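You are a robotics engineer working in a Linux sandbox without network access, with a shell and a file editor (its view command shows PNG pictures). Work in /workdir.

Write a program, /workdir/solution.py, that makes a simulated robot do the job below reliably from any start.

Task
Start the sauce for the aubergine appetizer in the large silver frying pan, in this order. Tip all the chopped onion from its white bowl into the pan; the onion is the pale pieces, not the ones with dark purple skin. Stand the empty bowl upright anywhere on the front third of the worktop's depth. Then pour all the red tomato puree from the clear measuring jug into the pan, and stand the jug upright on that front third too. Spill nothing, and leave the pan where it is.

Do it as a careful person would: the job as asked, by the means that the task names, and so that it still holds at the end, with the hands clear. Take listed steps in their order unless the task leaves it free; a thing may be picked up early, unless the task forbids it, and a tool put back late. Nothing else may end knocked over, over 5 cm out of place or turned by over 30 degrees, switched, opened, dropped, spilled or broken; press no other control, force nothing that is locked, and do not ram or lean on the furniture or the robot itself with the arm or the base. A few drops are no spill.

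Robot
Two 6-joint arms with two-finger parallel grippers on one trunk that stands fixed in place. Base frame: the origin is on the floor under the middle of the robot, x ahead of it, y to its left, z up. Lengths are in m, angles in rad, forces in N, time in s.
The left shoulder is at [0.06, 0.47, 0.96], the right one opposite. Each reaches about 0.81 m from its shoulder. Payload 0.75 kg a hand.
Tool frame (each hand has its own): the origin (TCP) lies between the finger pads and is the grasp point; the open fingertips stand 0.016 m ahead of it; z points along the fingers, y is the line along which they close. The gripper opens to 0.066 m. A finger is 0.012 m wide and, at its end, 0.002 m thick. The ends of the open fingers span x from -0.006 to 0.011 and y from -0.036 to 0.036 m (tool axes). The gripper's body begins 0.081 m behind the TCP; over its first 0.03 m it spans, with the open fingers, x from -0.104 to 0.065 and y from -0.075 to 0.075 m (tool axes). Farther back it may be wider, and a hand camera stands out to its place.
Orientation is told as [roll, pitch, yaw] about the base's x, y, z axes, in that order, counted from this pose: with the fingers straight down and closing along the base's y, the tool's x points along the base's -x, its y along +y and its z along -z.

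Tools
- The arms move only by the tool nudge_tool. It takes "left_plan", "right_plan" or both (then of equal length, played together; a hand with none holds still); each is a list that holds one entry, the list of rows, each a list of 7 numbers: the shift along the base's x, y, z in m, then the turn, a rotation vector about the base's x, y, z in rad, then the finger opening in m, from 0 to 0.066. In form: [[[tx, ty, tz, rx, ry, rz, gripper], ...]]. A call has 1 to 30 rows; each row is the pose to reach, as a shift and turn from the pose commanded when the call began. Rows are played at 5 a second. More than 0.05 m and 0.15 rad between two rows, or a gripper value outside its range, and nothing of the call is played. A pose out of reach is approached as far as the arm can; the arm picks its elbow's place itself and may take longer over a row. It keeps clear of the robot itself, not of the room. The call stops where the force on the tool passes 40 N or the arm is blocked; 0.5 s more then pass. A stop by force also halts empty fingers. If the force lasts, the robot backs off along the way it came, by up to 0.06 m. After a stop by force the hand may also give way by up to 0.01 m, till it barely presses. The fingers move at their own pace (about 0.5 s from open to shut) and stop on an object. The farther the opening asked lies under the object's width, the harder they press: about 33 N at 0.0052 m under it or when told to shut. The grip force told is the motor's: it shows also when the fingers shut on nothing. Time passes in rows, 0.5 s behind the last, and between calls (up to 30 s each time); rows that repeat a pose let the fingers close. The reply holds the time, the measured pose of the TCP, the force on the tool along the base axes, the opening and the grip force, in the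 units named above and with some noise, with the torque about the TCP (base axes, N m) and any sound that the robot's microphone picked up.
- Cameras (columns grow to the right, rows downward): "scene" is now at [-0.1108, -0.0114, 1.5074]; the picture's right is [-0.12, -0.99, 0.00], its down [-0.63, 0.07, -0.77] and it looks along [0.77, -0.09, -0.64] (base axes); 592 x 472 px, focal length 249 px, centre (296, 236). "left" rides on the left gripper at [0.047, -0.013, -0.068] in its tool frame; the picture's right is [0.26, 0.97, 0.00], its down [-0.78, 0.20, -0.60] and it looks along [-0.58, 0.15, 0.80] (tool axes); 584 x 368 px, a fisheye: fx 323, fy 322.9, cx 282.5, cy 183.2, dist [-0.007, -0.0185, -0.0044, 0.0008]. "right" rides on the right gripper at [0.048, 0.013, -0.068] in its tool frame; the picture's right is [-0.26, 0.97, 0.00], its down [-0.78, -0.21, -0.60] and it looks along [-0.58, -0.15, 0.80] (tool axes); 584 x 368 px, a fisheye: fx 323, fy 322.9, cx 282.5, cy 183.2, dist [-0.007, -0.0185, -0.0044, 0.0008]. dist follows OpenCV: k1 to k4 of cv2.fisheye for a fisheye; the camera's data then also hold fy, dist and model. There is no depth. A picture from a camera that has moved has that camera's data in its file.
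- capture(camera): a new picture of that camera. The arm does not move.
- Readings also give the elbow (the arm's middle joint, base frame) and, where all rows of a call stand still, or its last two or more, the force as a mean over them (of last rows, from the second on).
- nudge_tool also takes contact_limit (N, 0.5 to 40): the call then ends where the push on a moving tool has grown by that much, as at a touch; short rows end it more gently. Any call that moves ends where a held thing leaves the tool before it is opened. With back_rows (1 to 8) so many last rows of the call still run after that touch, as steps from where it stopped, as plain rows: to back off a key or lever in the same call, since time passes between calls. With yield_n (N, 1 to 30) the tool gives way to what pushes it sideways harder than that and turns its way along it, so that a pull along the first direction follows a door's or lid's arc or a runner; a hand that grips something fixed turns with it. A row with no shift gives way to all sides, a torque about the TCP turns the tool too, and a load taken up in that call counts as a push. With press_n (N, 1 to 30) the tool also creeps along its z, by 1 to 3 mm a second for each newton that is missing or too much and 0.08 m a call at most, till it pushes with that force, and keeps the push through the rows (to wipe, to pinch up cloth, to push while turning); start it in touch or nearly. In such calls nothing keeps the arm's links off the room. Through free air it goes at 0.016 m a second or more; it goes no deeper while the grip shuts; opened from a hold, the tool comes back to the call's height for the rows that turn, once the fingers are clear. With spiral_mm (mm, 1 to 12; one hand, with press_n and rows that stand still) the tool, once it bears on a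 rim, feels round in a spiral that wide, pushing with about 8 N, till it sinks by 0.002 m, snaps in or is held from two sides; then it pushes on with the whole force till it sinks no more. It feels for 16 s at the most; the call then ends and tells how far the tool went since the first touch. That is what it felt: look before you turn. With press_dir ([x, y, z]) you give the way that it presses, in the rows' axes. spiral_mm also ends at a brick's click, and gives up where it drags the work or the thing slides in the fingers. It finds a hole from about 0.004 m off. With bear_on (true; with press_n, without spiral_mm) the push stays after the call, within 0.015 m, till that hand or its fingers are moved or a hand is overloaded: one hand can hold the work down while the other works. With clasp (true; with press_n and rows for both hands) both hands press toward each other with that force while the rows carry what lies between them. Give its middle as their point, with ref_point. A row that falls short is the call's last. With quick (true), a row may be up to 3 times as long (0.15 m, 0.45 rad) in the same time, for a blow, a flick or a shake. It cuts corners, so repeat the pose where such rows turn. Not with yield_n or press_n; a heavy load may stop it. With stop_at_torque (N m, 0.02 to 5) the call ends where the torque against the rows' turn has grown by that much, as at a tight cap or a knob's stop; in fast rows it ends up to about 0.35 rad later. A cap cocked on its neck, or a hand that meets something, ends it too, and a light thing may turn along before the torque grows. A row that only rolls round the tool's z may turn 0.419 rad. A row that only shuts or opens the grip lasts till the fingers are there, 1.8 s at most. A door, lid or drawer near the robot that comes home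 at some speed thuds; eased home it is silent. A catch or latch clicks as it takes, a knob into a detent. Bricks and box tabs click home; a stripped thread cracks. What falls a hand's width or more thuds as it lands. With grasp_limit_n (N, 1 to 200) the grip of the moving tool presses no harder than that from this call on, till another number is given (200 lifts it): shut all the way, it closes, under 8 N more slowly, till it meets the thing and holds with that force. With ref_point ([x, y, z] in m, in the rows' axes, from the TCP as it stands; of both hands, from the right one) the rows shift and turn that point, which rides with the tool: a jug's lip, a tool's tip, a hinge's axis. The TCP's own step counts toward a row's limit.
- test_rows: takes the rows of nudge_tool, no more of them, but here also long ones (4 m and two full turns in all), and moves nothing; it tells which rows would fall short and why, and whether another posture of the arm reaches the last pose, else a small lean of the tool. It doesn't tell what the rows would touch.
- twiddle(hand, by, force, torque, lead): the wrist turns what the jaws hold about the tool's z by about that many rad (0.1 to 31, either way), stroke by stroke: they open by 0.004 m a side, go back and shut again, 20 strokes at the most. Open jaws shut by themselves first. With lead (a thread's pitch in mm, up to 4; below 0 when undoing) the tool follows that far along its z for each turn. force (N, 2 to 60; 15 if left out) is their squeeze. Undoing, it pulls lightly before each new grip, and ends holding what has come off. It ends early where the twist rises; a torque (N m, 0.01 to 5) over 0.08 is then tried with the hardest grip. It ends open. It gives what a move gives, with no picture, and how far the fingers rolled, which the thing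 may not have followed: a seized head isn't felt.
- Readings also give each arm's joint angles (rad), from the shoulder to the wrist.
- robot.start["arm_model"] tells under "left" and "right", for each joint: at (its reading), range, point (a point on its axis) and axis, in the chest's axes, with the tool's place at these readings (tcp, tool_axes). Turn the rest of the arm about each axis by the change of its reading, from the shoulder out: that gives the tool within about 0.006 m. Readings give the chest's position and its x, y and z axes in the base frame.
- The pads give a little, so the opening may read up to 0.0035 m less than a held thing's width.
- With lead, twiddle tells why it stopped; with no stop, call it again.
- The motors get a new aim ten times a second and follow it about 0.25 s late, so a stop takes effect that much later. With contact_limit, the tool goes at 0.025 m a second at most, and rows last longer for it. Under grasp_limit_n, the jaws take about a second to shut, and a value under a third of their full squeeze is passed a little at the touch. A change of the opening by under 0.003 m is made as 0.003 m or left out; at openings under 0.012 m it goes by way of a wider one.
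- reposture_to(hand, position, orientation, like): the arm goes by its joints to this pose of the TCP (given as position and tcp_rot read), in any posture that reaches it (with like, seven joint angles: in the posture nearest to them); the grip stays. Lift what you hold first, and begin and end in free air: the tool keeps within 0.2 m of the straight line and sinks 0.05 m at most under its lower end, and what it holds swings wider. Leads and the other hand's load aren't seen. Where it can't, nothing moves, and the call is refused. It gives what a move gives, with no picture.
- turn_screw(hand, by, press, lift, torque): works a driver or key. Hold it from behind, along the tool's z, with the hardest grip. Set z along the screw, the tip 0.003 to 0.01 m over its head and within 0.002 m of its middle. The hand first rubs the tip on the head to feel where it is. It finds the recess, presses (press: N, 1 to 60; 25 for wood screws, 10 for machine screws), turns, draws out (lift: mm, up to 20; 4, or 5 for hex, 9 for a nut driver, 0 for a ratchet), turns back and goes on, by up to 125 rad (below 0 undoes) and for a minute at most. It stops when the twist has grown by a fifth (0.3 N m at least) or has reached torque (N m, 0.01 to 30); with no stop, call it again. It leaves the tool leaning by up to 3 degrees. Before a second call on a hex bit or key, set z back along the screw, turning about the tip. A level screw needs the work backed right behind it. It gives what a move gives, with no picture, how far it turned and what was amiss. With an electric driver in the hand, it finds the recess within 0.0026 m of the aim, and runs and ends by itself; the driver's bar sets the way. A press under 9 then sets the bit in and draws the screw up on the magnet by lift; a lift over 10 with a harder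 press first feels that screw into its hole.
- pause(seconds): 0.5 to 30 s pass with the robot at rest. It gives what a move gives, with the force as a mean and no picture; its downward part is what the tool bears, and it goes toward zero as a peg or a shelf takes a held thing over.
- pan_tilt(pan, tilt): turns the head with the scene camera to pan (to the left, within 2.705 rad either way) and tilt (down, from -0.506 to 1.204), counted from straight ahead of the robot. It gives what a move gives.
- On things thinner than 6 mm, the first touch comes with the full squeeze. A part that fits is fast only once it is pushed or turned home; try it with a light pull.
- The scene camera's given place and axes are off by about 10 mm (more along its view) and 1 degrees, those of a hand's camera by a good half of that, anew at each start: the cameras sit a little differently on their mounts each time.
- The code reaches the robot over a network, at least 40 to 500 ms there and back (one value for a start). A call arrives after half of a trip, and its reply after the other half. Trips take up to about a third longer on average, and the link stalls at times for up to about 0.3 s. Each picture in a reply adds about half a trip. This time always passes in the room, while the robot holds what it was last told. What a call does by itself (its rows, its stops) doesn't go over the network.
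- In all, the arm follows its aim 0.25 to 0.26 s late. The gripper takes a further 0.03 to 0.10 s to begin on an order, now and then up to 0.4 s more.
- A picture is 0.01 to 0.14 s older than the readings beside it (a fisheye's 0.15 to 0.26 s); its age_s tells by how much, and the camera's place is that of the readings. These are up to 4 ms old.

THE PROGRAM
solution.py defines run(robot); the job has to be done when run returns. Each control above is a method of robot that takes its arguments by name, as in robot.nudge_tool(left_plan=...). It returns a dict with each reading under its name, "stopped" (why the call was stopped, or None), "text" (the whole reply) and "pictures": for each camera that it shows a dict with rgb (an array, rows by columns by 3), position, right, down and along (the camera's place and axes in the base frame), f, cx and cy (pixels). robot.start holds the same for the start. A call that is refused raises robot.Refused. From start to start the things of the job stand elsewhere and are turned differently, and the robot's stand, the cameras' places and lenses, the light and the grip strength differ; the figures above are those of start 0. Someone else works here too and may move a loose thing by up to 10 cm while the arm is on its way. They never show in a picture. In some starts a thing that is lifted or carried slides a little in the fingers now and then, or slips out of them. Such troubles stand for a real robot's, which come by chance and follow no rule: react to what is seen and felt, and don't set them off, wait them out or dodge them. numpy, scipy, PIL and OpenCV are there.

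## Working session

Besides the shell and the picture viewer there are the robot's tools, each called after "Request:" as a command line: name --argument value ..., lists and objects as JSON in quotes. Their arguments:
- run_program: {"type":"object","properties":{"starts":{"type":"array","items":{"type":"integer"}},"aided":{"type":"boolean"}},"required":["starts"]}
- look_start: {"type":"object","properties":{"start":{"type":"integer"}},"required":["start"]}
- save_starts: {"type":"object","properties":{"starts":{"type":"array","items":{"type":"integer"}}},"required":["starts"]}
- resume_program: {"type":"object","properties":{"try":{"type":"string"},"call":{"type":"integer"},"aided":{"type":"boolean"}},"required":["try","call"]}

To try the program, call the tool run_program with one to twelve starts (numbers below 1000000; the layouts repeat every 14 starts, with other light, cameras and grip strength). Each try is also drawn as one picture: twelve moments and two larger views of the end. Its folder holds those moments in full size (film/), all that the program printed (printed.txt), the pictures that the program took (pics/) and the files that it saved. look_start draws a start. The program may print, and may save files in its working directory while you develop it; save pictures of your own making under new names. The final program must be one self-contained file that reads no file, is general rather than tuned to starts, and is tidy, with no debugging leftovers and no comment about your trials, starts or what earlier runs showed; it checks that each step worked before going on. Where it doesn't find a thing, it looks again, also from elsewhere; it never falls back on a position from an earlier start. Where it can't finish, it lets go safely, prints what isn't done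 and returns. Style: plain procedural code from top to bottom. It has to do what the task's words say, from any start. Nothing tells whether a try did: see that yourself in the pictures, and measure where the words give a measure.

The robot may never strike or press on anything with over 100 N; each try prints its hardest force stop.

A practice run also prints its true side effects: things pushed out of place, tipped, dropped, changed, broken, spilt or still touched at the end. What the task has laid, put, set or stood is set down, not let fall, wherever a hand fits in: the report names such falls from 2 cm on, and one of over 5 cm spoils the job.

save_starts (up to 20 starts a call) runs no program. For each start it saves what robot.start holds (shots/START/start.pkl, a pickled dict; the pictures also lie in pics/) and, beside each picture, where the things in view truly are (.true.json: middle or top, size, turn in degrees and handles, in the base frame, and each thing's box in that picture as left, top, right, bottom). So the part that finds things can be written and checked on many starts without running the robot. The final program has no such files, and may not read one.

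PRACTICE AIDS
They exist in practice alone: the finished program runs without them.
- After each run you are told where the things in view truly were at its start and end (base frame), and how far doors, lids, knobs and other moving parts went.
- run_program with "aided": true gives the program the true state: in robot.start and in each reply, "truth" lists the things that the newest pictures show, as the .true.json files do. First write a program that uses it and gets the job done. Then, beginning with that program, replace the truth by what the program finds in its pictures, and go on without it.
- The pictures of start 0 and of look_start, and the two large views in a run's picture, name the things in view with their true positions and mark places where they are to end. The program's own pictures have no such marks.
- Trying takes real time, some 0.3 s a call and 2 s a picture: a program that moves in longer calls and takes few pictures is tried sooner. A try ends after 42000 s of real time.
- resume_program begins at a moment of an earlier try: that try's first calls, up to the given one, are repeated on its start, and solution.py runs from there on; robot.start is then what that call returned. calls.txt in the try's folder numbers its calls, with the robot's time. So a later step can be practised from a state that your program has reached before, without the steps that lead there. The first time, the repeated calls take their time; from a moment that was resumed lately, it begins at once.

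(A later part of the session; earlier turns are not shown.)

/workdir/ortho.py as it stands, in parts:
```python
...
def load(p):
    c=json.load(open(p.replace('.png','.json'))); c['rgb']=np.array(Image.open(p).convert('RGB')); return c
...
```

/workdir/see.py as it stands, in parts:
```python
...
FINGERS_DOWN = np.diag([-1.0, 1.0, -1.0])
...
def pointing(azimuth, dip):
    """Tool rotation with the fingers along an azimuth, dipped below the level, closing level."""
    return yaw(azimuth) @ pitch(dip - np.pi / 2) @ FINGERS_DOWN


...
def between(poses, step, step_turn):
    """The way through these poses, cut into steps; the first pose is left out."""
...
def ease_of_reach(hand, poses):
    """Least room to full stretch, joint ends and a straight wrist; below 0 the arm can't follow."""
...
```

```bash
cd /workdir; cat parts/2_see.py
```

```text
# ---------------------------------------------------------------- pictures

def read_picture(picture):
    """Add the camera's axes, brightness, greenness, redness and a mask of big dark things."""
    view = dict(picture, position=np.array(picture["position"], float))
    view["axes"] = np.array([picture["right"], picture["down"], picture["along"]]).T
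    rgb = cv2.GaussianBlur(picture["rgb"].astype(np.float32), (0, 0), 0.9)
    log = np.log(rgb + 6)
    view["light"] = np.log(rgb.mean(2) + 6)
    view["green"] = log[..., 1] - log[..., 0]
    view["blue"] = log[..., 2] - log[..., 1]
    view["red"] = (log[..., 0] - log[..., 1:].max(2) > 0.45).astype(np.float32)
    dark = (rgb.max(2) < 0.38 * np.percentile(rgb.max(2), 80)).astype(np.uint8)
    dark = cv2.morphologyEx(dark, cv2.MORPH_OPEN, np.ones((11, 11)))
    view["hidden"] = cv2.dilate(dark, np.ones((7, 7))).astype(np.float32)
    return view


def project(view, points):
    x, y, z = np.moveaxis((points - view["position"]) @ view["axes"], -1, 0)
    if view.get("model") == "fisheye":
        off = np.hypot(x, y) + 1e-12
        angle = np.arctan2(off, z)
        scale = angle * np.polyval([*view["dist"][::-1], 1], np.minimum(angle, 1.3) ** 2) / off
    else:
        scale = 1 / np.maximum(z, 1e-3)
    return np.stack([view["cx"] + view["f"] * scale * x, view["cy"] + view.get("fy", view["f"]) * scale * y], -1)


def sample(image, pixels, outside=None):
    mode = {"mode": "nearest"} if outside is None else {"cval": outside}
    return map_coordinates(image, [pixels[..., 1], pixels[..., 0]], order=1, **mode)


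def plane(middle, half_x, half_y, cell):
    """A level grid of points around this middle; x runs down its rows."""
    x, y = np.meshgrid(np.arange(-half_x, half_x, cell), np.arange(-half_y, half_y, cell), indexing="ij")
    return np.stack([x, y, 0 * x], -1) + middle


def ring_scores(view, grid, radius, mark):
    """For each grid point, how well the picture shows a level ring around it.

    An "edge" ring is greener inside than outside, a "line" ring is a thin dark line.
    """
    cell = grid[0, 1, 1] - grid[0, 0, 1]
    pixels = project(view, grid)
    shown = 1 - sample(view["hidden"], pixels, outside=1)
    half = int(radius / cell) + 6
    x, y = np.mgrid[-half:half + 1, -half:half + 1] * cell
    off = np.hypot(x, y) + 1e-9
    ring = np.exp(-((off - radius) / max(cell, 0.003)) ** 2)
    ring /= ring.sum()
    if mark == "line":
        light = sample(view["light"], pixels)
        lines = cv2.morphologyEx(light, cv2.MORPH_BLACKHAT, np.ones((2 * int(0.004 / cell) + 3,) * 2))
        lines = np.clip(lines / 0.2, 0, 1) * shown
        return cv2.filter2D(lines, -1, ring) - cv2.GaussianBlur(lines, (0, 0), radius / cell)
    dx, dy = np.gradient(cv2.GaussianBlur(sample(view["green"], pixels), (0, 0), 0.003 / cell), cell)
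    weight = shown / (np.hypot(dx, dy) + 3)
    return -cv2.filter2D(dx * weight, -1, ring * x / off) - cv2.filter2D(dy * weight, -1, ring * y / off)


def peaks(scores, grid, count, apart):
    """The best grid points with their scores, no two nearer than `apart`."""
    scores, found = scores.copy(), []
    for _ in range(count):
        at = np.unravel_index(scores.argmax(), scores.shape)
        found.append((grid[at], scores[at]))
        scores[np.linalg.norm(grid - grid[at], axis=-1) < apart] = -1
    return found


def seek_outline(view, outline, mark, reach):
    """Across each pixel of a closed outline, find the mark within reach.

    Gives the offsets' directions, the pixels found, which were found and which could be seen.
    """
    along = np.roll(outline, -1, 0) - np.roll(outline, 1, 0)
    along /= np.linalg.norm(along, axis=1, keepdims=True) + 1e-9
    outward = np.c_[along[:, 1], -along[:, 0]]
    outward *= np.sign(((outline - outline.mean(0)) * outward).sum())
    offsets = np.arange(-reach - 4, reach + 4.1, 0.5)
    pixels = (outline[:, None, None] + outward[:, None, None] * offsets[:, None, None]
              + along[:, None, None] * np.arange(-2, 3)[:, None])
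    if mark == "edge":
        strength = -gaussian_filter1d(sample(view["green"], pixels).mean(2), 2, order=1) / 0.004
    else:
        strength = gaussian_filter1d(sample(view["light"], pixels).mean(2), 2.5, order=2) / 0.002
    hidden = sample(view["hidden"], pixels, outside=1).max(2) > 0
    strength[hidden | (np.abs(offsets) > reach)] = 0
    seen = ~hidden[:, len(offsets) // 2]
    return outward, outline + outward * offsets[strength.argmax(1), None], (strength.max(1) > 1) & seen, seen


def fit_rim(view, rim, mark, pose, slack, reaches):
    """Move a rim onto its mark in the picture; slack is the doubt in its three shifts and three turns.

    Gives the pose, the number of rim points that match and the number that could be seen.
    """
    def moved(change):
        return pose[0] + change[:3], turn(change[3:]) @ pose[1]

    def misses(change):
        middle, frame = moved(change)
        return ((project(view, rim @ frame.T + middle) - target) * outward).sum(1)[found]

    def cost(change):
        miss = misses(change) / max(0.8, reach / 5)
        return np.r_[np.sign(miss) * np.sqrt(np.log1p(miss ** 2)), change / slack]

    change = np.zeros(6)
    for reach in reaches:
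        middle, frame = moved(change)
        outward, target, found, seen = seek_outline(view, project(view, rim @ frame.T + middle), mark, reach)
        change = least_squares(cost, change, x_scale=slack, max_nfev=12).x
    return moved(change), int((np.abs(misses(change)) < 1.5).sum()), int(seen.sum())


def mount_offset(view, tool):
    """How far a hand camera sits off its told place (tool axes), judged by the open fingertips, or None."""
    light = np.log(cv2.GaussianBlur(np.minimum(view["rgb"].mean(2), 130), (0, 0), 0.7) + 15)
    fingers = np.array([FINGERTIP * [1, -1, 1], FINGERTIP]) @ tool[1].T + tool[0]
    offset = np.zeros(3)
    for reach, step in ((55, 1), (6, 0.5)):
        shifts = np.stack(np.meshgrid(*[np.arange(-reach, reach + 0.1, step)] * 2), -1).reshape(-1, 2)
        corners, weakest = [], 1
        for outline in project(view, fingers - tool[1] @ offset):
            contrast = []
            for a, b in zip(outline[:-1], outline[1:]):
                out = np.array([b[1] - a[1], a[0] - b[0]]) / np.linalg.norm(b - a)
                out *= 1.5 * np.sign(out @ ((a + b) / 2 - outline.mean(0)))
                side = (a + np.linspace(0.1, 0.9, 8)[:, None] * (b - a))[:, None] + shifts
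                contrast.append(np.clip(sample(light, side + out) - sample(light, side - out), -0.5, 1).mean(0))
            best = np.sum(contrast, 0).argmax()
            corners.append(outline[1] + shifts[best])
            weakest = min(weakest, *(side[best] for side in contrast))
        fit = least_squares(lambda e: (project(view, fingers[:, 1] - tool[1] @ e) - corners).ravel(), offset)
        offset = fit.x
    return offset if np.abs(fit.fun).max() < 3 and weakest > 0.15 else None


# ---------------------------------------------------------------- finding things

def worktop_grid(height, cell=0.003):
    return plane(np.array([0.6, 0.1, WORKTOP_HEIGHT + height]), 0.42, 0.95, cell)


def find_front_edge(view):
    """The worktop's front edge as a point and the direction into the worktop, or None."""
    best = (0.3, None)
    for angle in np.radians(np.arange(-20, 21, 1)):
        grid = plane(np.zeros(3), 0.2, 0.4, 0.005) @ yaw(angle).T + [0.45, 0.1, WORKTOP_HEIGHT - WORKTOP_THICKNESS]
        pixels = project(view, grid)
        step = np.median(np.subtract(*[sample(view["light"] + view["green"], pixels[rows])
                                       for rows in (np.s_[4:], np.s_[:-4])]), axis=1)
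        step = gaussian_filter1d(step, 1)
        if step.max() > best[0]:
            best = (step.max(), (grid[step.argmax() + 2].mean(0), level(angle)))
    return best[1]


def find_pan(view, near=None):
    """The middle of the pan's rim, or None."""
    grid = worktop_grid(PAN_HEIGHT) if near is None else plane(near, 0.3, 0.3, 0.003)
    middle, _ = peaks(ring_scores(view, grid, PAN_RADIUS, "edge"), grid, 1, 0.1)[0]
    slack = np.array([0.01, 0.01, 0.004, 0.005, 0.005, 0.01])
    (middle, _), matching, seen = fit_rim(view, CIRCLE * PAN_RADIUS, "edge", (middle, np.eye(3)), slack, (4, 3))
    return middle if matching > max(40, 0.45 * seen) else None


def find_pan_handle(view, pan):
    """The direction of the dark bar that leads away from the pan."""
    def darkness(angle):
        bar = pan + (PAN_HANDLE_HEIGHT - PAN_HEIGHT - 0.01) * UP + np.outer(np.linspace(0.22, 0.33, 12), level(angle))
        side = 0.035 * level(angle + np.pi / 2)
        left, middle, right = (sample(view["light"], project(view, bar + k * side)) for k in (-1, 0, 1))
        return np.clip(np.minimum(left, right) - middle, 0, 1.5).mean()

    return level(max(ROUND, key=darkness))


def filling(view, middle, frame=np.eye(3), radius=0.04, depth=0.035):
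    """Brightness, greenness and blueness on a disc inside a bowl, each counted from the bowl's own rim."""
    disc = np.vstack([CIRCLE * r for r in np.linspace(0.1, 1, 10) * radius]) - depth * UP
    inside, rim = project(view, disc @ frame.T + middle), project(view, CIRCLE * 0.07 @ frame.T + middle)
    return [sample(view[layer], inside) - np.median(sample(view[layer], rim)) for layer in ("light", "green", "blue")]


def find_bowl(view):
    """The middle of the rim of the small bowl that holds pale pieces and no dark purple ones, or None."""
    grid = worktop_grid(BOWL["height"])
    for middle, score in peaks(ring_scores(view, grid, BOWL["radius"], "edge"), grid, 5, 0.1):
        light, green, blue = filling(view, middle + [0.01, 0, 0], radius=0.03, depth=0.025)
        trace("bowl?", middle, score, np.median(light), light.std(), np.median(blue), np.percentile(green, 5), np.percentile(light, 5))
        pieces = np.median(blue) < -0.04 and light.std() > 0.05
        purple = np.mean((green < -0.12) & (light < -0.6)) > 0.03
        if score > 0.3 and pieces and not purple:
            return middle
    return None


def find_jug(view, edge, pan):
    """The middle of the rim of the clear jug with red in it, or None."""
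    grid = worktop_grid(JUG["height"])
    red = cv2.GaussianBlur(sample(view["red"], project(view, grid - 0.1 * UP)), (0, 0), 7)
    scores = np.minimum(red, 0.5) + 2 * ring_scores(view, grid, JUG["radius"], "line")
    depth = (grid - edge[0]) @ edge[1]
    scores[(red < 0.15) | (depth < 0.03) | (depth > 0.4) | (np.linalg.norm(grid - pan, axis=-1) < 0.18)] = 0
    middle, score = peaks(scores, grid, 1, 0.1)[0]
    trace("jug?", middle, score)
    return middle if score > 0.3 else None


def find_rim(view, vessel, near):
    """Search a hand camera's picture for a vessel's rim. Gives its pose as the camera is told to stand, or None."""
    slack = np.array([0.015, 0.015, 0.012, 0.07, 0.07, 0.2])
    starts = []
    for rise in (-0.012, 0, 0.012):
        grid = plane(near + rise * UP, 0.22, 0.22, 0.002)
        starts += peaks(ring_scores(view, grid, vessel["radius"], vessel["mark"]), grid, 2, 0.03)
    fits = [fit_rim(view, CIRCLE * vessel["radius"], vessel["mark"], (middle, np.eye(3)), slack, (12, 8, 5))
            for middle, _ in sorted(starts, key=lambda start: -start[1])[:4]]
    middle, frame = max(fits, key=lambda fit: fit[1])[0]
    angles = np.arange(0, 2 * np.pi / vessel["symmetry"], np.pi / 8)
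    fits = [fit_rim(view, vessel["rim"], vessel["mark"], (middle, levelling(frame).T @ yaw(angle)), slack, (10, 5, 3))
            for angle in angles]
    pose, matching, seen = fit_rim(view, vessel["rim"], vessel["mark"], max(fits, key=lambda fit: fit[1])[0], slack, (4, 3))
    trace("rim", pose[0], np.degrees(Rotation.from_matrix(pose[1]).as_euler("zyx"))[::-1], matching, seen, [f[1] for f in fits], picture=(view, vessel["rim"], pose))
    return pose if matching > max(45, 0.65 * seen) and pose[1][2, 2] > 0.97 else None
```

```bash
cd /workdir; cat dev.py; cat solution.py; cat plan0.py plan1.py; cat t7.py; cat mont.py
```

```text
import numpy as np, pickle
from kin import *
def pose(r,h): return np.array(r[h+'_position']),rpy2R(r[h+'_tcp_rot'])
class D:
    def __init__(s,robot):
        s.robot=robot; s.log=[]; s.r=robot.start; s.cmd={h:pose(s.r,h) for h in SH}; s.grip={h:.066 if s.r[h+'_grip_width']>.06 else (0. if s.r[h+'_finger_force']>5 else s.r[h+'_grip_width']) for h in SH}; s.T={}; s.upd(s.r)
    def upd(s,r):
        for t in r.get('truth',[]): s.T[t['name']]=t
    def path(s,h,poses,grip=None,dp=.03,da=.1,hold=1,**kw):
        if grip is not None: s.grip[h]=grip
        pts=[]; p0,R0_=s.cmd[h]
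        for p,R in poses:
            w=Rot.from_matrix(R@R0_.T).as_rotvec(); n=int(np.ceil(max(1,np.linalg.norm(p-p0)/dp,np.linalg.norm(w)/da)-1e-9))
            pts+=[(p0+(p-p0)*k/n,rv(w*k/n)@R0_) for k in range(1,n+1)]; p0,R0_=np.array(p),R
        pts+=[pts[-1]]*hold
        while pts:
            ch,pts=pts[:30],pts[30:]; c,C=s.cmd[h]
            rows=[[*map(float,p-c),*map(float,Rot.from_matrix(R@C.T).as_rotvec()),s.grip[h]] for p,R in ch]
            r=s.robot.nudge_tool(**{h+'_plan':[rows]},**kw); s.cmd[h]=ch[-1]; s.r=r; s.log.append(r); s.upd(r)
            p,R=pose(r,h)
            print('t%.1f'%r['clock'],h,p.round(3),'err',((p-s.cmd[h][0])*1000).round(),np.degrees(Rot.from_matrix(R@s.cmd[h][1].T).as_rotvec()).round(1),'F',r[h+'_contact_force'],'q',np.round(np.delete(r[h+'_joint angles'],2),2),'w',r[h+'_grip_width'],r[h+'_finger_force'],r['stopped'] or '',*[l for l in r['text'].split('\n') if 'sound' in l or 'short' in l or 'hear' in l])
            if r['stopped']: s.cmd[h]=(p,R); break
        return r
    def go(s,h,p,R,**kw): return s.path(h,[(np.array(p,float),R)],**kw)
    def cap(s,c):
        r=s.robot.capture(camera=c); s.upd(r); r['last']={k:v for k,v in s.r.items() if k!='pictures'}; s.log.append(r); return r['pictures'][c]
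    def save(s): pickle.dump(s.log,open('log.pkl','wb'))
    def settle(s,h,p,R,n=2,tol=.003):
        for _ in range(n):
            pm,Rm=pose(s.r,h)
            if np.linalg.norm(p-pm)<tol: break
            s.go(h,s.cmd[h][0]+(p-pm),R@Rm.T@s.cmd[h][1],dp=.01)
    def rel(s,h,poses,**kw):
        pm,Rm=pose(s.r,h); dp=s.cmd[h][0]-pm
        return s.path(h,[(p+dp,R) for p,R in poses],**kw)
import sys; sys.path.insert(0,'/workdir')
from dev import *
from vis import *
from plan1 import *
from PIL import Image
SIG=np.array([.02,.02,.012,.06,.06,.15])
def run(robot):
    d=D(robot); T=d.T; cal={'left':np.array([-.001,-.0043,.0124]),'right':np.array([-.0015,.0066,-.0012])}; k=[0]
    def tr(n): d.cap('scene'); print('  TRUE',{k:v for k,v in T[n].items() if k in('centre','tilt','yaw','foot_top_z')})
    pan=np.array(T['frying pan']['centre'][:2])+[0,.1025]
    d.go('left',[.3,.3,1.1],R0); d.go('right',[.3,-.5,1.17],R0)
    d.go('left',[pan[0]+.06,pan[1]+.2,.99],rz(-1.7)@ry(-.7)@R0)
    robot.pan_tilt(pan=-.15,tilt=.72)
    o=np.array(T['tomato jug']['centre'])+[0,.011,.059]; R=rz(np.pi/2)
    g,G=jgrasp(5)
    d.go('right',o+R@[-.13,0,.06],R@G)
    d.go('right',o+R@(g+[-.045,0,0]),R@G,grip=.05); d.settle('right',o+R@(g+[-.045,0,0]),R@G)
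    d.rel('right',[(o+R@g,R@G)],dp=.012); d.settle('right',o+R@g,R@G); d.cap('right')
    d.go('right',*d.cmd['right'],grip=0,hold=4); tr('tomato jug'); d.cap('right')
    d.go('right',d.cmd['right'][0]+[0.01,0,.06],d.cmd['right'][1],dp=.008); tr('tomato jug'); d.cap('right')
    d.go('right',d.cmd['right'][0]+[0.0,0,.08],d.cmd['right'][1],dp=.012); tr('tomato jug'); d.cap('right')
    ths=np.radians(np.arange(0,131,5.)); ph=np.radians(130); toS=SH['right'][:2]-pan; toS/=np.linalg.norm(toS)
    L=pan+.02*toS-.02*np.array([np.cos(ph),np.sin(ph)])
    Po,Ro=pourposes(L,np.array([.061,0,-.004]),ph,np.radians(30),ths,np.interp(np.degrees(ths),[0,30,50,80,130],[1.10,1.07,1.02,.97,.955])+.015)
    P=list(zip(Po+Ro@g,Ro@G))
    d.path('right',P[:1],dp=.02); tr('tomato jug')
    for a,b in((1,11),(11,14),(14,16),(16,18),(18,20),(20,23),(23,27)):
        d.path('right',P[a:b],da=.03); tr('tomato jug'); d.cap('left')
    robot.pause(seconds=4); tr('tomato jug'); d.cap('left')
    d.path('right',P[::-1],da=.09); tr('tomato jug'); d.cap('left'); d.cap('right')
    d.save()
from kin import *
import itertools
def rzv(a): return Rot.from_rotvec(np.outer(a,[0,0,1])).as_matrix()
def ryv(a): return Rot.from_rotvec(np.outer(a,[0,1,0])).as_matrix()
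def ikv(hand,P,R):
    s=1 if hand=='right' else -1
    w=P-L3*R[:,:,2]-SH[hand]; d0=np.linalg.norm(w,axis=1); d=np.minimum(d0,L1+L2-1e-4)
    yaw=np.arctan2(w[:,1],w[:,0]); a=np.arctan2(np.hypot(w[:,0],w[:,1]),w[:,2])
    u=a-np.arccos((L1**2+d*d-L2**2)/(2*L1*d)); f=a+np.arccos((L2**2+d*d-L1**2)/(2*L2*d))
    M=(rzv(yaw)@ryv(f)).transpose(0,2,1)@R
    b=np.arccos(np.clip(M[:,2,2],-1,1)); a4=np.unwrap(np.arctan2(M[:,1,2],M[:,0,2])); a6=np.unwrap(np.arctan2(M[:,2,1],-M[:,2,0]))
    return np.c_[s*yaw,u-A1,f-u+A1,s*a4,b,s*a6],d0
BODY=np.array([[x,y,z] for x in(-.104,-.05,0,.065) for y in(-.075,0,.075) for z in(-.081,-.111,-.14)]+[[x,y,-.21] for x in(-.04,.04) for y in(-.04,.04)])
def grasp_bowl(beta,sg,al=np.radians(16)):
    m=np.array([-np.cos(al),0,-np.sin(al)]); d=np.array([np.sin(al),0,-np.cos(al)]); t=np.array([0,1.,0])
    z=np.cos(beta)*d+np.sin(beta)*t; y=sg*m
    return np.array([-.072,0,.069])+.012*d, np.c_[np.cross(y,z),y,z]
def evalp(hand,g,G,o,yaw0,lip,pan,phi,back,side,zl,tmax=130,delta=0):
    yaw1=phi-delta; k=np.linspace(0,1,8)
    ths=np.radians(np.linspace(0,tmax,14))
    L=np.r_[pan-back*np.array([np.cos(phi),np.sin(phi)])+side,0]
    Ro=rz(phi)@ryv(ths)@rz(-delta); lipz=np.interp(np.degrees(ths),[0,60,100,130],zl)
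    Po=L+np.outer(lipz,[0,0,1])-Ro@(rz(delta)@lip)
    dy=(yaw1-yaw0+np.pi)%(2*np.pi)-np.pi
    o0=np.r_[o,.86]; o1=np.r_[o,Po[0,2]]
    Ro=np.concatenate([rz(yaw0)[None],rzv(yaw0+dy*k),Ro]); Po=np.r_[o0[None],o1+np.outer(k,Po[0]-o1),Po]
    P=Po+Ro@g; R=Ro@G
    q,d=ikv(hand,P,R)
    B=P[:,None]+BODY@R.transpose(0,2,1); rr=np.linalg.norm(B[...,:2]-pan,axis=2)
    cl=np.where(rr<.16,B[...,2]-.92,np.minimum(B[...,2]-.86,np.hypot(rr-.16,np.maximum(B[...,2]-.92,0)))).min()
    return dict(lim=np.minimum(q-LO,HI-q)[:,[0,1,3,4,5]].min(),sing=q[:,4].min(),reach=d.max(),cl=cl,dy=np.degrees(dy),q=q)
if __name__=='__main__':
    for pan,o in [((.55,-.05),(.618,.218)),((.45,0),(.489,.282))]:
        pan=np.array(pan); out=[]
        for psi,beta,sg,phi in itertools.product(range(-180,180,30),(-45,-30,-15,0,15,30,45),(1,-1),range(-180,180,20)):
            g,G=grasp_bowl(np.radians(beta),sg)
            toS=SH['left'][:2]-pan; toS/=np.linalg.norm(toS)
            e=evalp('left',g,G,o,np.radians(psi),np.array([.074,0,.069]),pan,np.radians(phi),.03,toS*.015,[1.03,.95,.945,.96])
            if e['lim']>.15 and e['reach']<.595 and e['cl']>.015 and e['sing']>.2 and abs(e['dy'])<65: out.append((psi,beta,sg,phi,*[round(float(e[k]),3) for k in('lim','sing','reach','cl')]))
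        print(pan,len(out)); out.sort(key=lambda x:x[6])
        for x in out[:28]: print(x)
from plan0 import *
def box(xs,ys,zs): return [[x,y,z] for x in xs for y in ys for z in zs]
HULL=np.array(box((-.03,.03),(-.075,0,.075),(-.081,-.111))+box((-.112,-.065),(-.025,.025),(-.1,-.145))+box((.056,),(-.02,.02),(-.062,))+box((-.04,.04),(-.04,.04),(-.16,-.22))+box((-.028,.03),(-.03,.03),(-.055,)))
def jgrasp(ga): return np.array([-.068,0,-.023]),ry(-(np.pi/2-np.radians(ga)))@R0
def pourposes(L,lip,phi,delta,ths,zs):
    Ro=rzv(phi+0*ths)@ryv(ths)@rzv(-delta+0*ths); return np.c_[L[0]+0*ths,L[1]+0*ths,zs]-Ro@lip,Ro
if __name__=='__main__':
  for pan in [(.45,-.05),(.5,0),(.55,0)]:
    pan=np.array(pan); print(pan)
    for ga in (0,10):
      for dl in (0,15,-15,25,-25,35,-35,45,-45):
        g,G=jgrasp(ga); ths=np.radians(np.linspace(0,125,14)); best=None
        for phi in range(0,240,5):
            toS=SH['right'][:2]-pan; toS/=np.linalg.norm(toS); ph=np.radians(phi)
            L=pan+.035*toS-.02*np.array([np.cos(ph),np.sin(ph)])
            Po,Ro=pourposes(L,np.array([.061,0,-.004]),ph,np.radians(dl),ths,np.interp(np.degrees(ths),[0,50,80,125],[1.07,1.0,.945,.94]))
            q,d=ikv('right',Po+Ro@g,Ro@G); lim=np.minimum(q-LO,HI-q)[:,[0,1,3,4,5]].min()
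            if lim>.1 and (best is None or d.max()<best[0]): best=(d.max().round(3),phi,lim.round(2),q[:,4].min().round(2),int(np.degrees(ths[d.argmax()])))
        print('  gamma',ga,'delta',dl,best)
import pickle,json,time
from see import *
from ortho import load
V=[(2,load('runs/003_start2/pics/003_scene.png'))]+[(s,pickle.load(open(f'shots/{s}/start.pkl','rb'))['pictures']['scene']) for s in (0,3,7,8,9,13)]
for s,c in V:
    T={t['name']:t for t in json.load(open(f'shots/{s}/pics/000_scene.true.json'))['things']}
    t0=time.time(); v=read_picture(c); e=find_front_edge(v); p=find_pan(v); pt=np.array(T['frying pan']['centre'])+[0,.1025,.015]
    print(s,'edge',(e[0][0]-(pt[0]-.093)).round(3),e[1].round(2),'pan',None if p is None else (p-pt).round(3),find_pan_handle(v,pt if p is None else p).round(2))
    b=find_bowl(v); j=find_jug(v,e,pt)
    print('   bowl',None if b is None else (b-T['onion bowl']['centre']).round(3)[:2],'jug',None if j is None else (j-T['tomato jug']['centre']-[0,.011,0]).round(3)[:2],round(time.time()-t0,1))
import sys
from PIL import Image, ImageDraw
def mont(files,out,cols=3,scale=1,crop=None,labels=None):
    ims=[Image.open(f).convert('RGB') if isinstance(f,str) else f for f in files]
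    if crop: ims=[i.crop(crop) for i in ims]
    if scale!=1: ims=[i.resize((int(i.width*scale),int(i.height*scale)),Image.LANCZOS) for i in ims]
    w=max(i.width for i in ims);h=max(i.height for i in ims)
    rows=(len(ims)+cols-1)//cols
    M=Image.new('RGB',(w*cols,h*rows))
    for k,i in enumerate(ims):
        M.paste(i,((k%cols)*w,(k//cols)*h))
        if labels: ImageDraw.Draw(M).text(((k%cols)*w+3,(k//cols)*h+3),str(labels[k]),fill=(255,255,0))
    M.save(out)
if __name__=='__main__':
    out=sys.argv[1];cols=int(sys.argv[2]);sc=float(sys.argv[3])
    fs=sys.argv[4:]
    mont(fs,out,cols,sc,labels=['/'.join(f.split('/')[-3:]) for f in fs])
```

View /workdir/runs/003_start2/pics/003_scene.png

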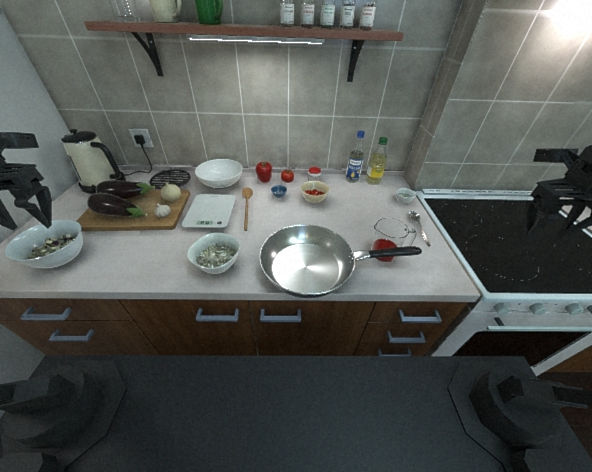

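```bash
cd /workdir; python3 - <<'E'
import pickle,json,numpy as np
for s in range(14):
    st=pickle.load(open(f'shots/{s}/start.pkl','rb'))
    T={t['name']:t for t in json.load(open(f'shots/{s}/pics/000_scene.true.json'))['things']}
    print(s,'L',st['left_position'],st['left_tcp_rot'],'R',st['right_position'],'pan',T['frying pan']['centre'][:2],'bowl',T.get('onion bowl',{}).get('centre'),T.get('onion bowl',{}).get('yaw'),'jug',T['tomato jug']['centre'][:2],T['tomato jug'].get('yaw'), st['head pan, tilt'])
print(st.keys())
print(T['onion bowl'],T['tomato jug'],T['worktop'],T['frying pan'])
E
cat runs/006_start2/printed.txt | cut -c1-220; cat runs/005_start2/printed.txt | cut -c1-220
```

```text
0 L [0.2581, 0.6532, 1.1604] [-0.019, 0.019, 0.002] R [0.259, -0.1312, 1.1671] pan [0.55, -0.103] bowl [0.574, 0.279, 0.895] 169.0 jug [0.615, -0.282] -90.0 [-0.117, 0.691]
1 L [0.2756, 0.0931, 1.1654] [0.012, 0.005, 0.0] R [0.266, -0.1154, 1.1656] pan [0.5, -0.103] bowl [0.556, 0.276, 0.895] 27.0 jug [0.565, -0.282] -90.0 [-0.07, 0.721]
2 L [0.2761, 0.0909, 1.1659] [0.01, 0.005, -0.002] R [0.255, -0.139, 1.1897] pan [0.45, -0.153] bowl [0.459, 0.237, 0.895] 153.0 jug [0.515, -0.332] -90.0 [-0.04, 0.963]
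3 L [0.3001, 0.4701, 1.1637] [0.0, 0.005, 0.0] R [0.2584, -0.1314, 1.1666] pan [0.5, -0.153] bowl [0.567, 0.223, 0.895] 7.0 jug [0.565, -0.332] -90.0 [-0.164, 0.738]
4 L [0.2739, 0.0963, 1.1662] [0.01, 0.007, 0.0] R [0.2566, -0.1361, 1.1671] pan [0.5, -0.103] bowl [0.514, 0.268, 0.895] -41.0 jug [0.565, -0.282] -90.0 [-0.166, 0.606]
5 L [0.276, 0.0922, 1.1663] [0.012, 0.005, 0.0] R [0.2579, -0.1327, 1.1668] pan [0.55, -0.103] bowl [0.58, 0.273, 0.895] -71.0 jug [0.615, -0.282] -90.0 [-0.093, 0.819]
6 L [0.2631, 0.1227, 1.1668] [0.007, 0.007, -0.002] R [0.2588, -0.131, 1.1666] pan [0.5, -0.103] bowl [0.556, 0.26, 0.895] -172.0 jug [0.565, -0.282] -90.0 [-0.023, 0.841]
7 L [0.2731, 0.6352, 1.1569] [-0.016, 0.023, 0.0] R [0.2954, -0.1952, 1.167] pan [0.55, -0.153] bowl [0.618, 0.218, 0.895] 3.0 jug [0.615, -0.332] -90.0 [-0.07, 0.869]
8 L [0.2565, 0.1354, 1.1666] [0.009, 0.005, -0.002] R [0.2608, -0.1269, 1.166] pan [0.45, -0.103] bowl [0.501, 0.284, 0.895] 111.0 jug [0.515, -0.282] -90.0 [-0.194, 0.969]
9 L [0.2843, 0.0756, 1.1658] [-0.044, -0.028, 0.002] R [0.2541, -0.1405, 1.1674] pan [0.45, -0.153] bowl [0.462, 0.236, 0.895] 75.0 jug [0.515, -0.332] -90.0 [-0.188, 0.693]
10 L [0.2643, 0.1205, 1.1668] [0.009, 0.004, 0.0] R [0.2692, -0.1095, 1.1661] pan [0.45, -0.103] bowl [0.489, 0.282, 0.895] -104.0 jug [0.515, -0.282] -90.0 [-0.012, 0.784]
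11 L [0.262, 0.1259, 1.166] [0.009, 0.009, 0.0] R [0.2606, -0.1274, 1.166] pan [0.5, -0.103] bowl [0.565, 0.27, 0.895] 95.0 jug [0.565, -0.282] -90.0 [-0.026, 0.773]
12 L [0.2662, 0.1167, 1.1666] [0.011, 0.005, -0.002] R [0.2641, -0.1211, 1.1665] pan [0.5, -0.103] bowl [0.535, 0.265, 0.895] -144.0 jug [0.565, -0.282] -90.0 [-0.113, 0.836]
13 L [0.2557, 0.1376, 1.1658] [0.011, 0.007, 0.0] R [0.2756, -0.0913, 1.1661] pan [0.5, -0.103] bowl [0.557, 0.284, 0.895] 76.0 jug [0.565, -0.282] -90.0 [-0.093, 0.97]
dict_keys(['stopped', 'text', 'clock', 'left_position', 'left_tcp_rot', 'left_contact_force', 'left_ft_torque', 'left_grip_width', 'left_finger_force', 'left_joint angles', 'left_elbow', 'right_position', 'right_tcp_rot', 'right_contact_force', 'right_ft_torque', 'right_grip_width', 'right_finger_force', 'right_joint angles', 'right_elbow', 'chest position', 'chest axes', 'head pan, tilt', 'pictures', 'arm_model'])
{'name': 'onion bowl', 'centre': [0.557, 0.284, 0.895], 'size': [0.148, 0.148, 0.069], 'yaw': 76.0, 'tilt': 0, 'foot_top_z': [0.86, 0.929], 'box': [175, 157, 219, 191]} {'name': 'tomato jug', 'centre': [0.565, -0.282, 0.92], 'size': [0.143, 0.1, 0.12], 'yaw': -90.0, 'tilt': 0, 'foot_top_z': [0.86, 0.98], 'handles': [[0.565, -0.347, 0.926]], 'box': [336, 137, 373, 179]} {'name': 'worktop', 'top': [0.532, 0.264, 0.86], 'size': [1.551, 0.25], 'yaw': -90.0, 'box': [0, 95, 427, 240]} {'name': 'frying pan', 'centre': [0.5, -0.103, 0.905], 'size': [0.496, 0.291, 0.091], 'yaw': -90.0, 'tilt': 0, 'foot_top_z': [0.86, 0.951], 'handles': [[0.5, -0.263, 0.935]], 'box': [236, 151, 377, 213]}
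t2.5 left [0.302 0.301 1.102] err [2. 1. 2.] [ 0.   0.8 -0.1] F [11.7, -9.3, 9.2] q [ 0.61 -0.2   1.65  0.01  1.7   0.61] w 0.066 0.0 
t6.1 right [ 0.298 -0.502  1.173] err [-3. -2.  3.] [ 0.7  0.5 -0.1] F [0.0, 1.3, 2.1] q [-0.14 -0.32  1.52  0.01  1.96 -0.14] w 0.066 0.1 
t10.8 left [0.505 0.154 0.988] err [-5.  4. -2.] [ 0.5  1.6 -0.5] F [-22.8, 7.7, -5.7] q [ 0.39  0.55  1.16  0.7   1.32 -1.45] w 0.066 0.0 
t17.5 right [ 0.512 -0.455  1.04 ] err [-3. -4.  1.] [0.2 1.2 0.7] F [-15.8, 6.6, 0.3] q [-0.38  0.59  1.4   1.32  1.9  -2.02] w 0.066 0.1 
t19.0 right [ 0.514 -0.438  0.959] err [-1. -4.  3.] [0.6 0.5 0.9] F [2.8, -1.9, 4.1] q [-0.35  0.71  1.47  1.29  1.82 -2.23] w 0.0499 0.1 
t20.2 right [ 0.514 -0.434  0.954] err [-2. -4.  1.] [0.5 0.8 1.2] F [5.0, -3.5, 2.8] q [-0.34  0.71  1.49  1.29  1.8  -2.24] w 0.0499 0.0 
t22.0 right [ 0.516 -0.389  0.946] err [ -2.  -4. -10.] [0.9 1.9 1.1] F [7.0, -1.2, -3.9] q [-0.25  0.71  1.53  1.34  1.74 -2.24] w 0.0499 0.0 
t23.4 right [ 0.514 -0.388  0.954] err [ -2.  -3. -12.] [0.8 2.7 1.2] F [17.2, -5.5, -7.8] q [-0.25  0.68  1.56  1.34  1.71 -2.25] w 0.0499 0.1 
t26.0 right [ 0.514 -0.388  0.954] err [ -3.  -3. -12.] [0.7 3.1 1.2] F [5.1, -0.8, 0.6] q [-0.25  0.67  1.56  1.34  1.71 -2.25] w 0.0173 32.9 
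  TRUE {'centre': [0.513, -0.332, 0.921], 'yaw': -91.0, 'tilt': 1, 'foot_top_z': [0.859, 0.982]}
t29.5 right [ 0.525 -0.39   1.002] err [ -2.  -5. -23.] [0.3 3.9 1.1] F [0.2, -0.1, -12.3] q [-0.25  0.61  1.48  1.36  1.74 -2.09] w 0.0171 33.3 
  TRUE {'centre': [0.525, -0.334, 0.969], 'yaw': -91.0, 'tilt': 1, 'foot_top_z': [0.907, 1.031]}
t32.7 right [ 0.53  -0.39   1.081] err [  3.  -5. -24.] [0.3 3.9 0.9] F [1.0, -0.5, -10.9] q [-0.25  0.51  1.37  1.4   1.78 -1.87] w 0.0171 32.6 
  TRUE {'centre': [0.531, -0.334, 1.049], 'yaw': -92.0, 'tilt': 1, 'foot_top_z': [0.988, 1.111]}
t36.5 right [ 0.474 -0.21   1.078] err [  3.  -3. -18.] [-0.8  2.8  1.3] F [17.2, 0.5, -5.1] q [ 0.14  0.43  1.52  1.46  1.59 -1.9 ] w 0.0171 32.5 
  TRUE {'centre': [0.463, -0.154, 1.045], 'yaw': -80.0, 'tilt': 1, 'foot_top_z': [0.984, 1.106]}
t43.7 right [ 0.459 -0.19   1.089] err [  4.  -2. -19.] [-1.6  3.6  0.8] F [21.4, 6.3, 3.5] q [ 0.35  0.22  1.36  0.71  1.32 -1.79] w 0.0171 32.7 
t44.7 right [ 0.459 -0.19   1.089] err [  4.  -2. -19.] [-1.7  3.6  0.8] F [20.1, 6.6, 0.5] q [ 0.35  0.22  1.36  0.7   1.32 -1.79] w 0.0171 32.9 
  TRUE {'centre': [0.473, -0.164, 1.034], 'yaw': -90.0, 'tilt': 51, 'foot_top_z': [0.929, 1.139]}
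t48.3 right [ 0.444 -0.173  1.084] err [  3.  -2. -19.] [-2.   3.9  0.6] F [12.7, 5.2, 0.3] q [ 0.5   0.16  1.39  0.42  1.22 -1.7 ] w 0.0171 32.9 
  TRUE {'centre': [0.467, -0.157, 1.029], 'yaw': -101.0, 'tilt': 66, 'foot_top_z': [0.925, 1.133]}
t51.4 right [ 0.433 -0.159  1.078] err [  3.  -1. -18.] [-2.3  3.6  0.7] F [18.0, 11.0, 3.4] q [ 0.62  0.14  1.41  0.2   1.16 -1.6 ] w 0.0171 33.5 
  TRUE {'centre': [0.461, -0.149, 1.026], 'yaw': -113.0, 'tilt': 76, 'foot_top_z': [0.927, 1.125]}
t54.4 right [ 0.42  -0.144  1.076] err [  1.  -1. -17.] [-2.1  3.3  0.2] F [7.5, 6.5, -2.0] q [ 0.74  0.13  1.42 -0.03  1.13 -1.47] w 0.0169 32.5 
  TRUE {'centre': [0.453, -0.139, 1.027], 'yaw': -129.0, 'tilt': 86, 'foot_top_z': [0.936, 1.118]}
t57.4 right [ 0.404 -0.132  1.086] err [-1. -3. -8.] [-1.4  2.6  0.2] F [-5.9, -8.3, -9.3] q [ 0.87  0.13  1.41 -0.25  1.17 -1.36] w 0.0169 33.2 
  TRUE {'centre': [0.443, -0.13, 1.042], 'yaw': -146.0, 'tilt': 95, 'foot_top_z': [0.95, 1.134]}
t61.0 right [ 0.384 -0.11   1.085] err [-3. -4. -2.] [-0.9  2.3 -0.1] F [-7.3, -15.6, -8.6] q [ 1.05  0.18  1.39 -0.56  1.26 -1.21] w 0.0169 33.2 
  TRUE {'centre': [0.428, -0.115, 1.05], 'yaw': -168.0, 'tilt': 110, 'foot_top_z': [0.948, 1.152]}
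t65.3 right [ 0.361 -0.082  1.066] err [-2. -4. -2.] [-0.8  2.1 -0.4] F [-4.4, -16.9, -5.9] q [ 1.23  0.32  1.37 -0.9   1.4  -1.08] w 0.0169 33.1 
  TRUE {'centre': [0.411, -0.093, 1.045], 'yaw': 173.0, 'tilt': 130, 'foot_top_z': [0.94, 1.149]}
  TRUE {'centre': [0.411, -0.092, 1.045], 'yaw': 174.0, 'tilt': 130, 'foot_top_z': [0.94, 1.15]}
t78.1 right [ 0.47  -0.21   1.096] err [-1. -2.  0.] [-0.7  0.5  1. ] F [2.2, 1.5, 3.8] q [ 0.14  0.39  1.51  1.46  1.58 -1.9 ] w 0.0169 33.4 
  TRUE {'centre': [0.461, -0.153, 1.063], 'yaw': -80.0, 'tilt': 2, 'foot_top_z': [1.0, 1.126]}
t3.3 left [0.285 0.453 1.175] err [5. 3. 5.] [-0.7  0.3  0.1] F [11.0, -2.2, 8.5] q [ 0.07 -0.36  1.55  0.01  1.96  0.07] w 0.066 0.0 
t6.8 right [ 0.297 -0.502  1.173] err [-3. -2.  3.] [ 0.7  0.7 -0.1] F [-1.5, 1.5, -0.3] q [-0.14 -0.32  1.52  0.01  1.96 -0.14] w 0.066 0.0 
t9.2 left [0.347 0.31  1.046] err [-2.  3.  8.] [-1.   0.4  0.2] F [-2.3, 1.9, 4.1] q [ 0.5  -0.1   1.74  0.02  1.51 -0.  ] w 0.066 0.1 
  LOOK 1 [0.462  0.2466 0.9378] [   3.7   -1.1 -119. ] 89 96 tips None in hand [-131.2    0.7  108.3]
t11.8 left [0.415 0.348 1.022] err [-0.  2. -0.] [-0.7  1.4 -0.4] F [13.5, -2.8, 5.3] q [ 0.15 -0.14  1.92  0.39  1.07 -0.45] w 0.066 0.0 
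  LOOK 2 [0.4473 0.2506 0.9275] [   3.9    0.3 -122.3] 85 90 tips None in hand [-26.7 -45.3 128.7]
t14.4 left [0.399 0.359 1.004] err [-1.  2.  0.] [-0.7  1.4 -1.1] F [13.5, -0.3, 2.3] q [ 0.02 -0.32  2.33  0.94  0.7  -1.06] w 0.066 0.1 
  LOOK 3 [0.4382 0.2422 0.9208] [   3.7   -0.2 -122.2] 67 74 tips None in hand [  6.7 -54.7 138.2]
t16.5 left [0.433 0.324 0.96 ] err [-8.  5.  1.] [-0.8  1.  -0.9] F [-13.8, 4.6, 1.0] q [ 0.15 -0.12  2.31  1.2   0.5  -1.28] w 0.066 0.0 
  LOOK 4 [0.4372 0.2392 0.9267] [   3.4   -0.7 -124.5] 69 82 tips None in hand [  3.2 -58.8  69.6]
t19.1 left [0.471 0.301 0.921] err [-5.  5.  2.] [-0.6  1.  -0.7] F [-13.0, 5.2, 2.5] q [ 0.19  0.1   2.2   1.42  0.47 -1.53] w 0.04 0.2 
  LOOK 5 [0.4407 0.2371 0.9281] [   3.    -1.5 -124.7] 38 69 tips None in hand [ -0.5 -69.5  15.3]
t21.7 left [0.472 0.299 0.924] err [-4.  3.  5.] [-1.8  1.1  0. ] F [-10.2, 0.7, 5.2] q [ 0.19  0.1   2.2   1.44  0.48 -1.52] w 0.0034 33.1 
  TRUE {'centre': [0.454, 0.243, 0.896], 'yaw': 144.0, 'tilt': 2, 'foot_top_z': [0.857, 0.935]}
  LOOK 6 [0.4383 0.2345 0.9309] [   0.9   -1.1 -125.2] 25 49 tips None in hand [  3.5 -72.2  13.9]
t25.1 left [0.472 0.3   0.98 ] err [ -4.   4. -19.] [ 0.5  2.8 -1.3] F [-0.8, -1.0, -14.4] q [ 0.19 -0.01  2.09  0.97  0.57 -1.03] w 0.0034 33.0 
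  TRUE {'centre': [0.45, 0.245, 0.948], 'yaw': 141.0, 'tilt': 3, 'foot_top_z': [0.91, 0.987]}
  LOOK 7 [0.4385 0.2344 0.9986] [   1.5   -1.3 -125.1] 2 41 tips None in hand [ -7.4 -75.9   6.9]
t29.6 right [ 0.482 -0.425  1.061] err [-3. -4.  2.] [ 0.8  1.5 -0.3] F [-16.0, -2.7, -7.1] q [ 0.1   0.24  1.25  0.02  1.68 -1.09] w 0.066 0.0 
  LOOK 8 [ 0.522  -0.327   0.9803] [ 1.5  1.  83.6] 116 120 tips None in hand [-105.5   -3.7   81.1]
t32.5 right [ 0.505 -0.469  1.021] err [-2. -2.  4.] [0.3 1.  0.3] F [-5.4, 2.7, 1.0] q [-0.23  0.33  1.35  0.54  1.57 -1.72] w 0.066 0.0 
  LOOK 9 [ 0.5233 -0.3226  0.9845] [ 1.   2.8 76.4] 101 120 tips None in hand [-107.    -3.9  108. ]
t35.1 right [ 0.489 -0.472  1.009] err [-1. -3. -4.] [0.7 1.9 0.9] F [7.2, -2.0, 0.0] q [-0.39  0.33  1.6   0.94  1.55 -1.88] w 0.066 0.0 
  LOOK 10 [ 0.5312 -0.2959  0.983 ] [-4.1  0.6 63.9] 81 120 tips [-1.6  6.2 -1.1] in hand [-81.   -5.3 164. ]
t37.6 right [ 0.464 -0.435  0.977] err [-1. -4. -7.] [1.  2.1 1.2] F [12.6, -6.5, -6.6] q [-0.41  0.27  2.07  1.41  1.39 -2.31] w 0.066 0.2 
  LOOK 11 [ 0.5847 -0.2599  0.9975] [10.1  0.8 58. ] 74 120 tips None in hand [-71.6 -35.7 198.5]
t40.0 right [ 0.52  -0.354  0.961] err [-3. -3.  5.] [0.8 0.5 0.9] F [-12.0, -1.6, 6.0] q [-0.16  0.44  2.05  1.86  1.33 -2.4 ] w 0.066 0.0 
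  LOOK 12 [ 0.5612 -0.2793  0.9793] [ 0.3  7.8 67. ] 28 55 tips None in hand [-19.5   5.   85.1]
t42.2 right [ 0.526 -0.346  0.956] err [-4. -2. -2.] [1.1 1.5 0.7] F [-9.5, 1.1, 0.4] q [-0.15  0.45  1.88  1.56  1.27 -2.14] w 0.0501 0.5 
  LOOK 13 [ 0.5662 -0.2835  0.9803] [-0.2  7.3 67.3] 18 51 tips None in hand [-41.2  -8.9  66. ]
t44.8 right [ 0.527 -0.346  0.955] err [-4. -2. -3.] [0.6 1.2 0.9] F [-8.4, 0.6, 0.2] q [-0.15  0.45  1.87  1.55  1.27 -2.14] w 0.0169 33.0 
  TRUE {'centre': [0.536, -0.294, 0.924], 'yaw': -108.0, 'tilt': 7, 'foot_top_z': [0.855, 0.993]}
  LOOK 14 [ 0.56   -0.2859  0.9796] [-1.1  8.5 68. ] 16 31 tips None in hand [-39.6  -4.3  61.4]
t47.6 right [ 0.537 -0.347  0.967] err [ -4.  -3. -21.] [0.6 2.9 0.9] F [0.0, -0.3, -11.2] q [-0.14  0.45  1.81  1.52  1.27 -2.05] w 0.0166 33.2 
  TRUE {'centre': [0.544, -0.301, 0.927], 'yaw': -108.0, 'tilt': 10, 'foot_top_z': [0.854, 1.0]}
  LOOK 15 [ 0.5638 -0.293   0.9949] [-7.9 11.3 66.2] 18 55 tips None in hand [-41.3   0.5  52.2]
  TRUE {'centre': [0.544, -0.301, 0.929], 'yaw': -108.0, 'tilt': 9, 'foot_top_z': [0.856, 1.002]}
  TRUE {'centre': [0.452, 0.245, 0.956], 'yaw': 141.0, 'tilt': 4, 'foot_top_z': [0.915, 0.997]}
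```

```bash
cd /workdir; cat > t8.py <<'E'
from see import *
import pickle
for hand,s in (('left',1),('right',-1)):
  for p in ((.33,.5,1.2),(.36,.5,1.15),(.38,.55,1.12),(.36,.55,1.17)):
    for az in (0,15):
      out=[]
      for dip in (15,25,35,45):
        goal=(np.array(p)*[1,s,1],pointing(np.radians(-s*az),np.radians(dip)))
        e=[]
        for k in (0,1,2,7,9):
            st=pickle.load(open(f'shots/{k}/start.pkl','rb'))
            a=(np.array(st[hand+'_position']),Rotation.from_euler('xyz',st[hand+'_tcp_rot']).as_matrix()@FINGERS_DOWN)
            e.append(ease_of_reach(hand,between([a,goal],.03,.1)))
        out.append(round(min(e),2))
      print(hand,p,az,out)
E
python3 t8.py; ls runs/005_start2/pics; python3 mont.py v/m.png 3 0.9 runs/005_start2/pics/*_right.png
```

```text
left (0.33, 0.5, 1.2) 0 [np.float64(0.67), np.float64(0.65), np.float64(0.62), np.float64(0.6)]
left (0.33, 0.5, 1.2) 15 [np.float64(0.71), np.float64(0.68), np.float64(0.65), np.float64(0.62)]
left (0.36, 0.5, 1.15) 0 [np.float64(0.71), np.float64(0.69), np.float64(0.66), np.float64(0.64)]
left (0.36, 0.5, 1.15) 15 [np.float64(0.75), np.float64(0.72), np.float64(0.69), np.float64(0.66)]
left (0.38, 0.55, 1.12) 0 [np.float64(0.71), np.float64(0.69), np.float64(0.67), np.float64(0.64)]
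left (0.38, 0.55, 1.12) 15 [np.float64(0.74), np.float64(0.72), np.float64(0.69), np.float64(0.66)]
left (0.36, 0.55, 1.17) 0 [np.float64(0.67), np.float64(0.65), np.float64(0.63), np.float64(0.6)]
left (0.36, 0.55, 1.17) 15 [np.float64(0.7), np.float64(0.68), np.float64(0.65), np.float64(0.62)]
right (0.33, 0.5, 1.2) 0 [np.float64(0.74), np.float64(0.73), np.float64(0.69), np.float64(0.66)]
right (0.33, 0.5, 1.2) 15 [np.float64(0.8), np.float64(0.78), np.float64(0.74), np.float64(0.69)]
right (0.36, 0.5, 1.15) 0 [np.float64(0.8), np.float64(0.8), np.float64(0.76), np.float64(0.72)]
right (0.36, 0.5, 1.15) 15 [np.float64(0.86), np.float64(0.85), np.float64(0.8), np.float64(0.75)]
right (0.38, 0.55, 1.12) 0 [np.float64(0.82), np.float64(0.79), np.float64(0.75), np.float64(0.72)]
right (0.38, 0.55, 1.12) 15 [np.float64(0.87), np.float64(0.83), np.float64(0.79), np.float64(0.75)]
right (0.36, 0.55, 1.17) 0 [np.float64(0.77), np.float64(0.73), np.float64(0.7), np.float64(0.66)]
right (0.36, 0.55, 1.17) 15 [np.float64(0.82), np.float64(0.78), np.float64(0.74), np.float64(0.69)]
000_left.json
000_left.png
000_right.json
000_right.png
000_scene.json
000_scene.png
005_left.json
005_left.png
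007_left.json
007_left.png
010_left.json
010_left.png
012_left.json
012_left.png
015_left.json
015_left.png
017_scene.json
017_scene.png
018_left.json
018_left.png
020_scene.json
020_scene.png
021_left.json
021_left.png
023_right.json
023_right.png
026_right.json
026_right.png
028_right.json
028_right.png
031_right.json
031_right.png
033_right.json
033_right.png
035_right.json
035_right.png
038_scene.json
038_scene.png
039_right.json
039_right.png
041_scene.json
041_scene.png
042_right.json
042_right.png
045_scene.json
045_scene.png
046_scene.json
046_scene.png
```

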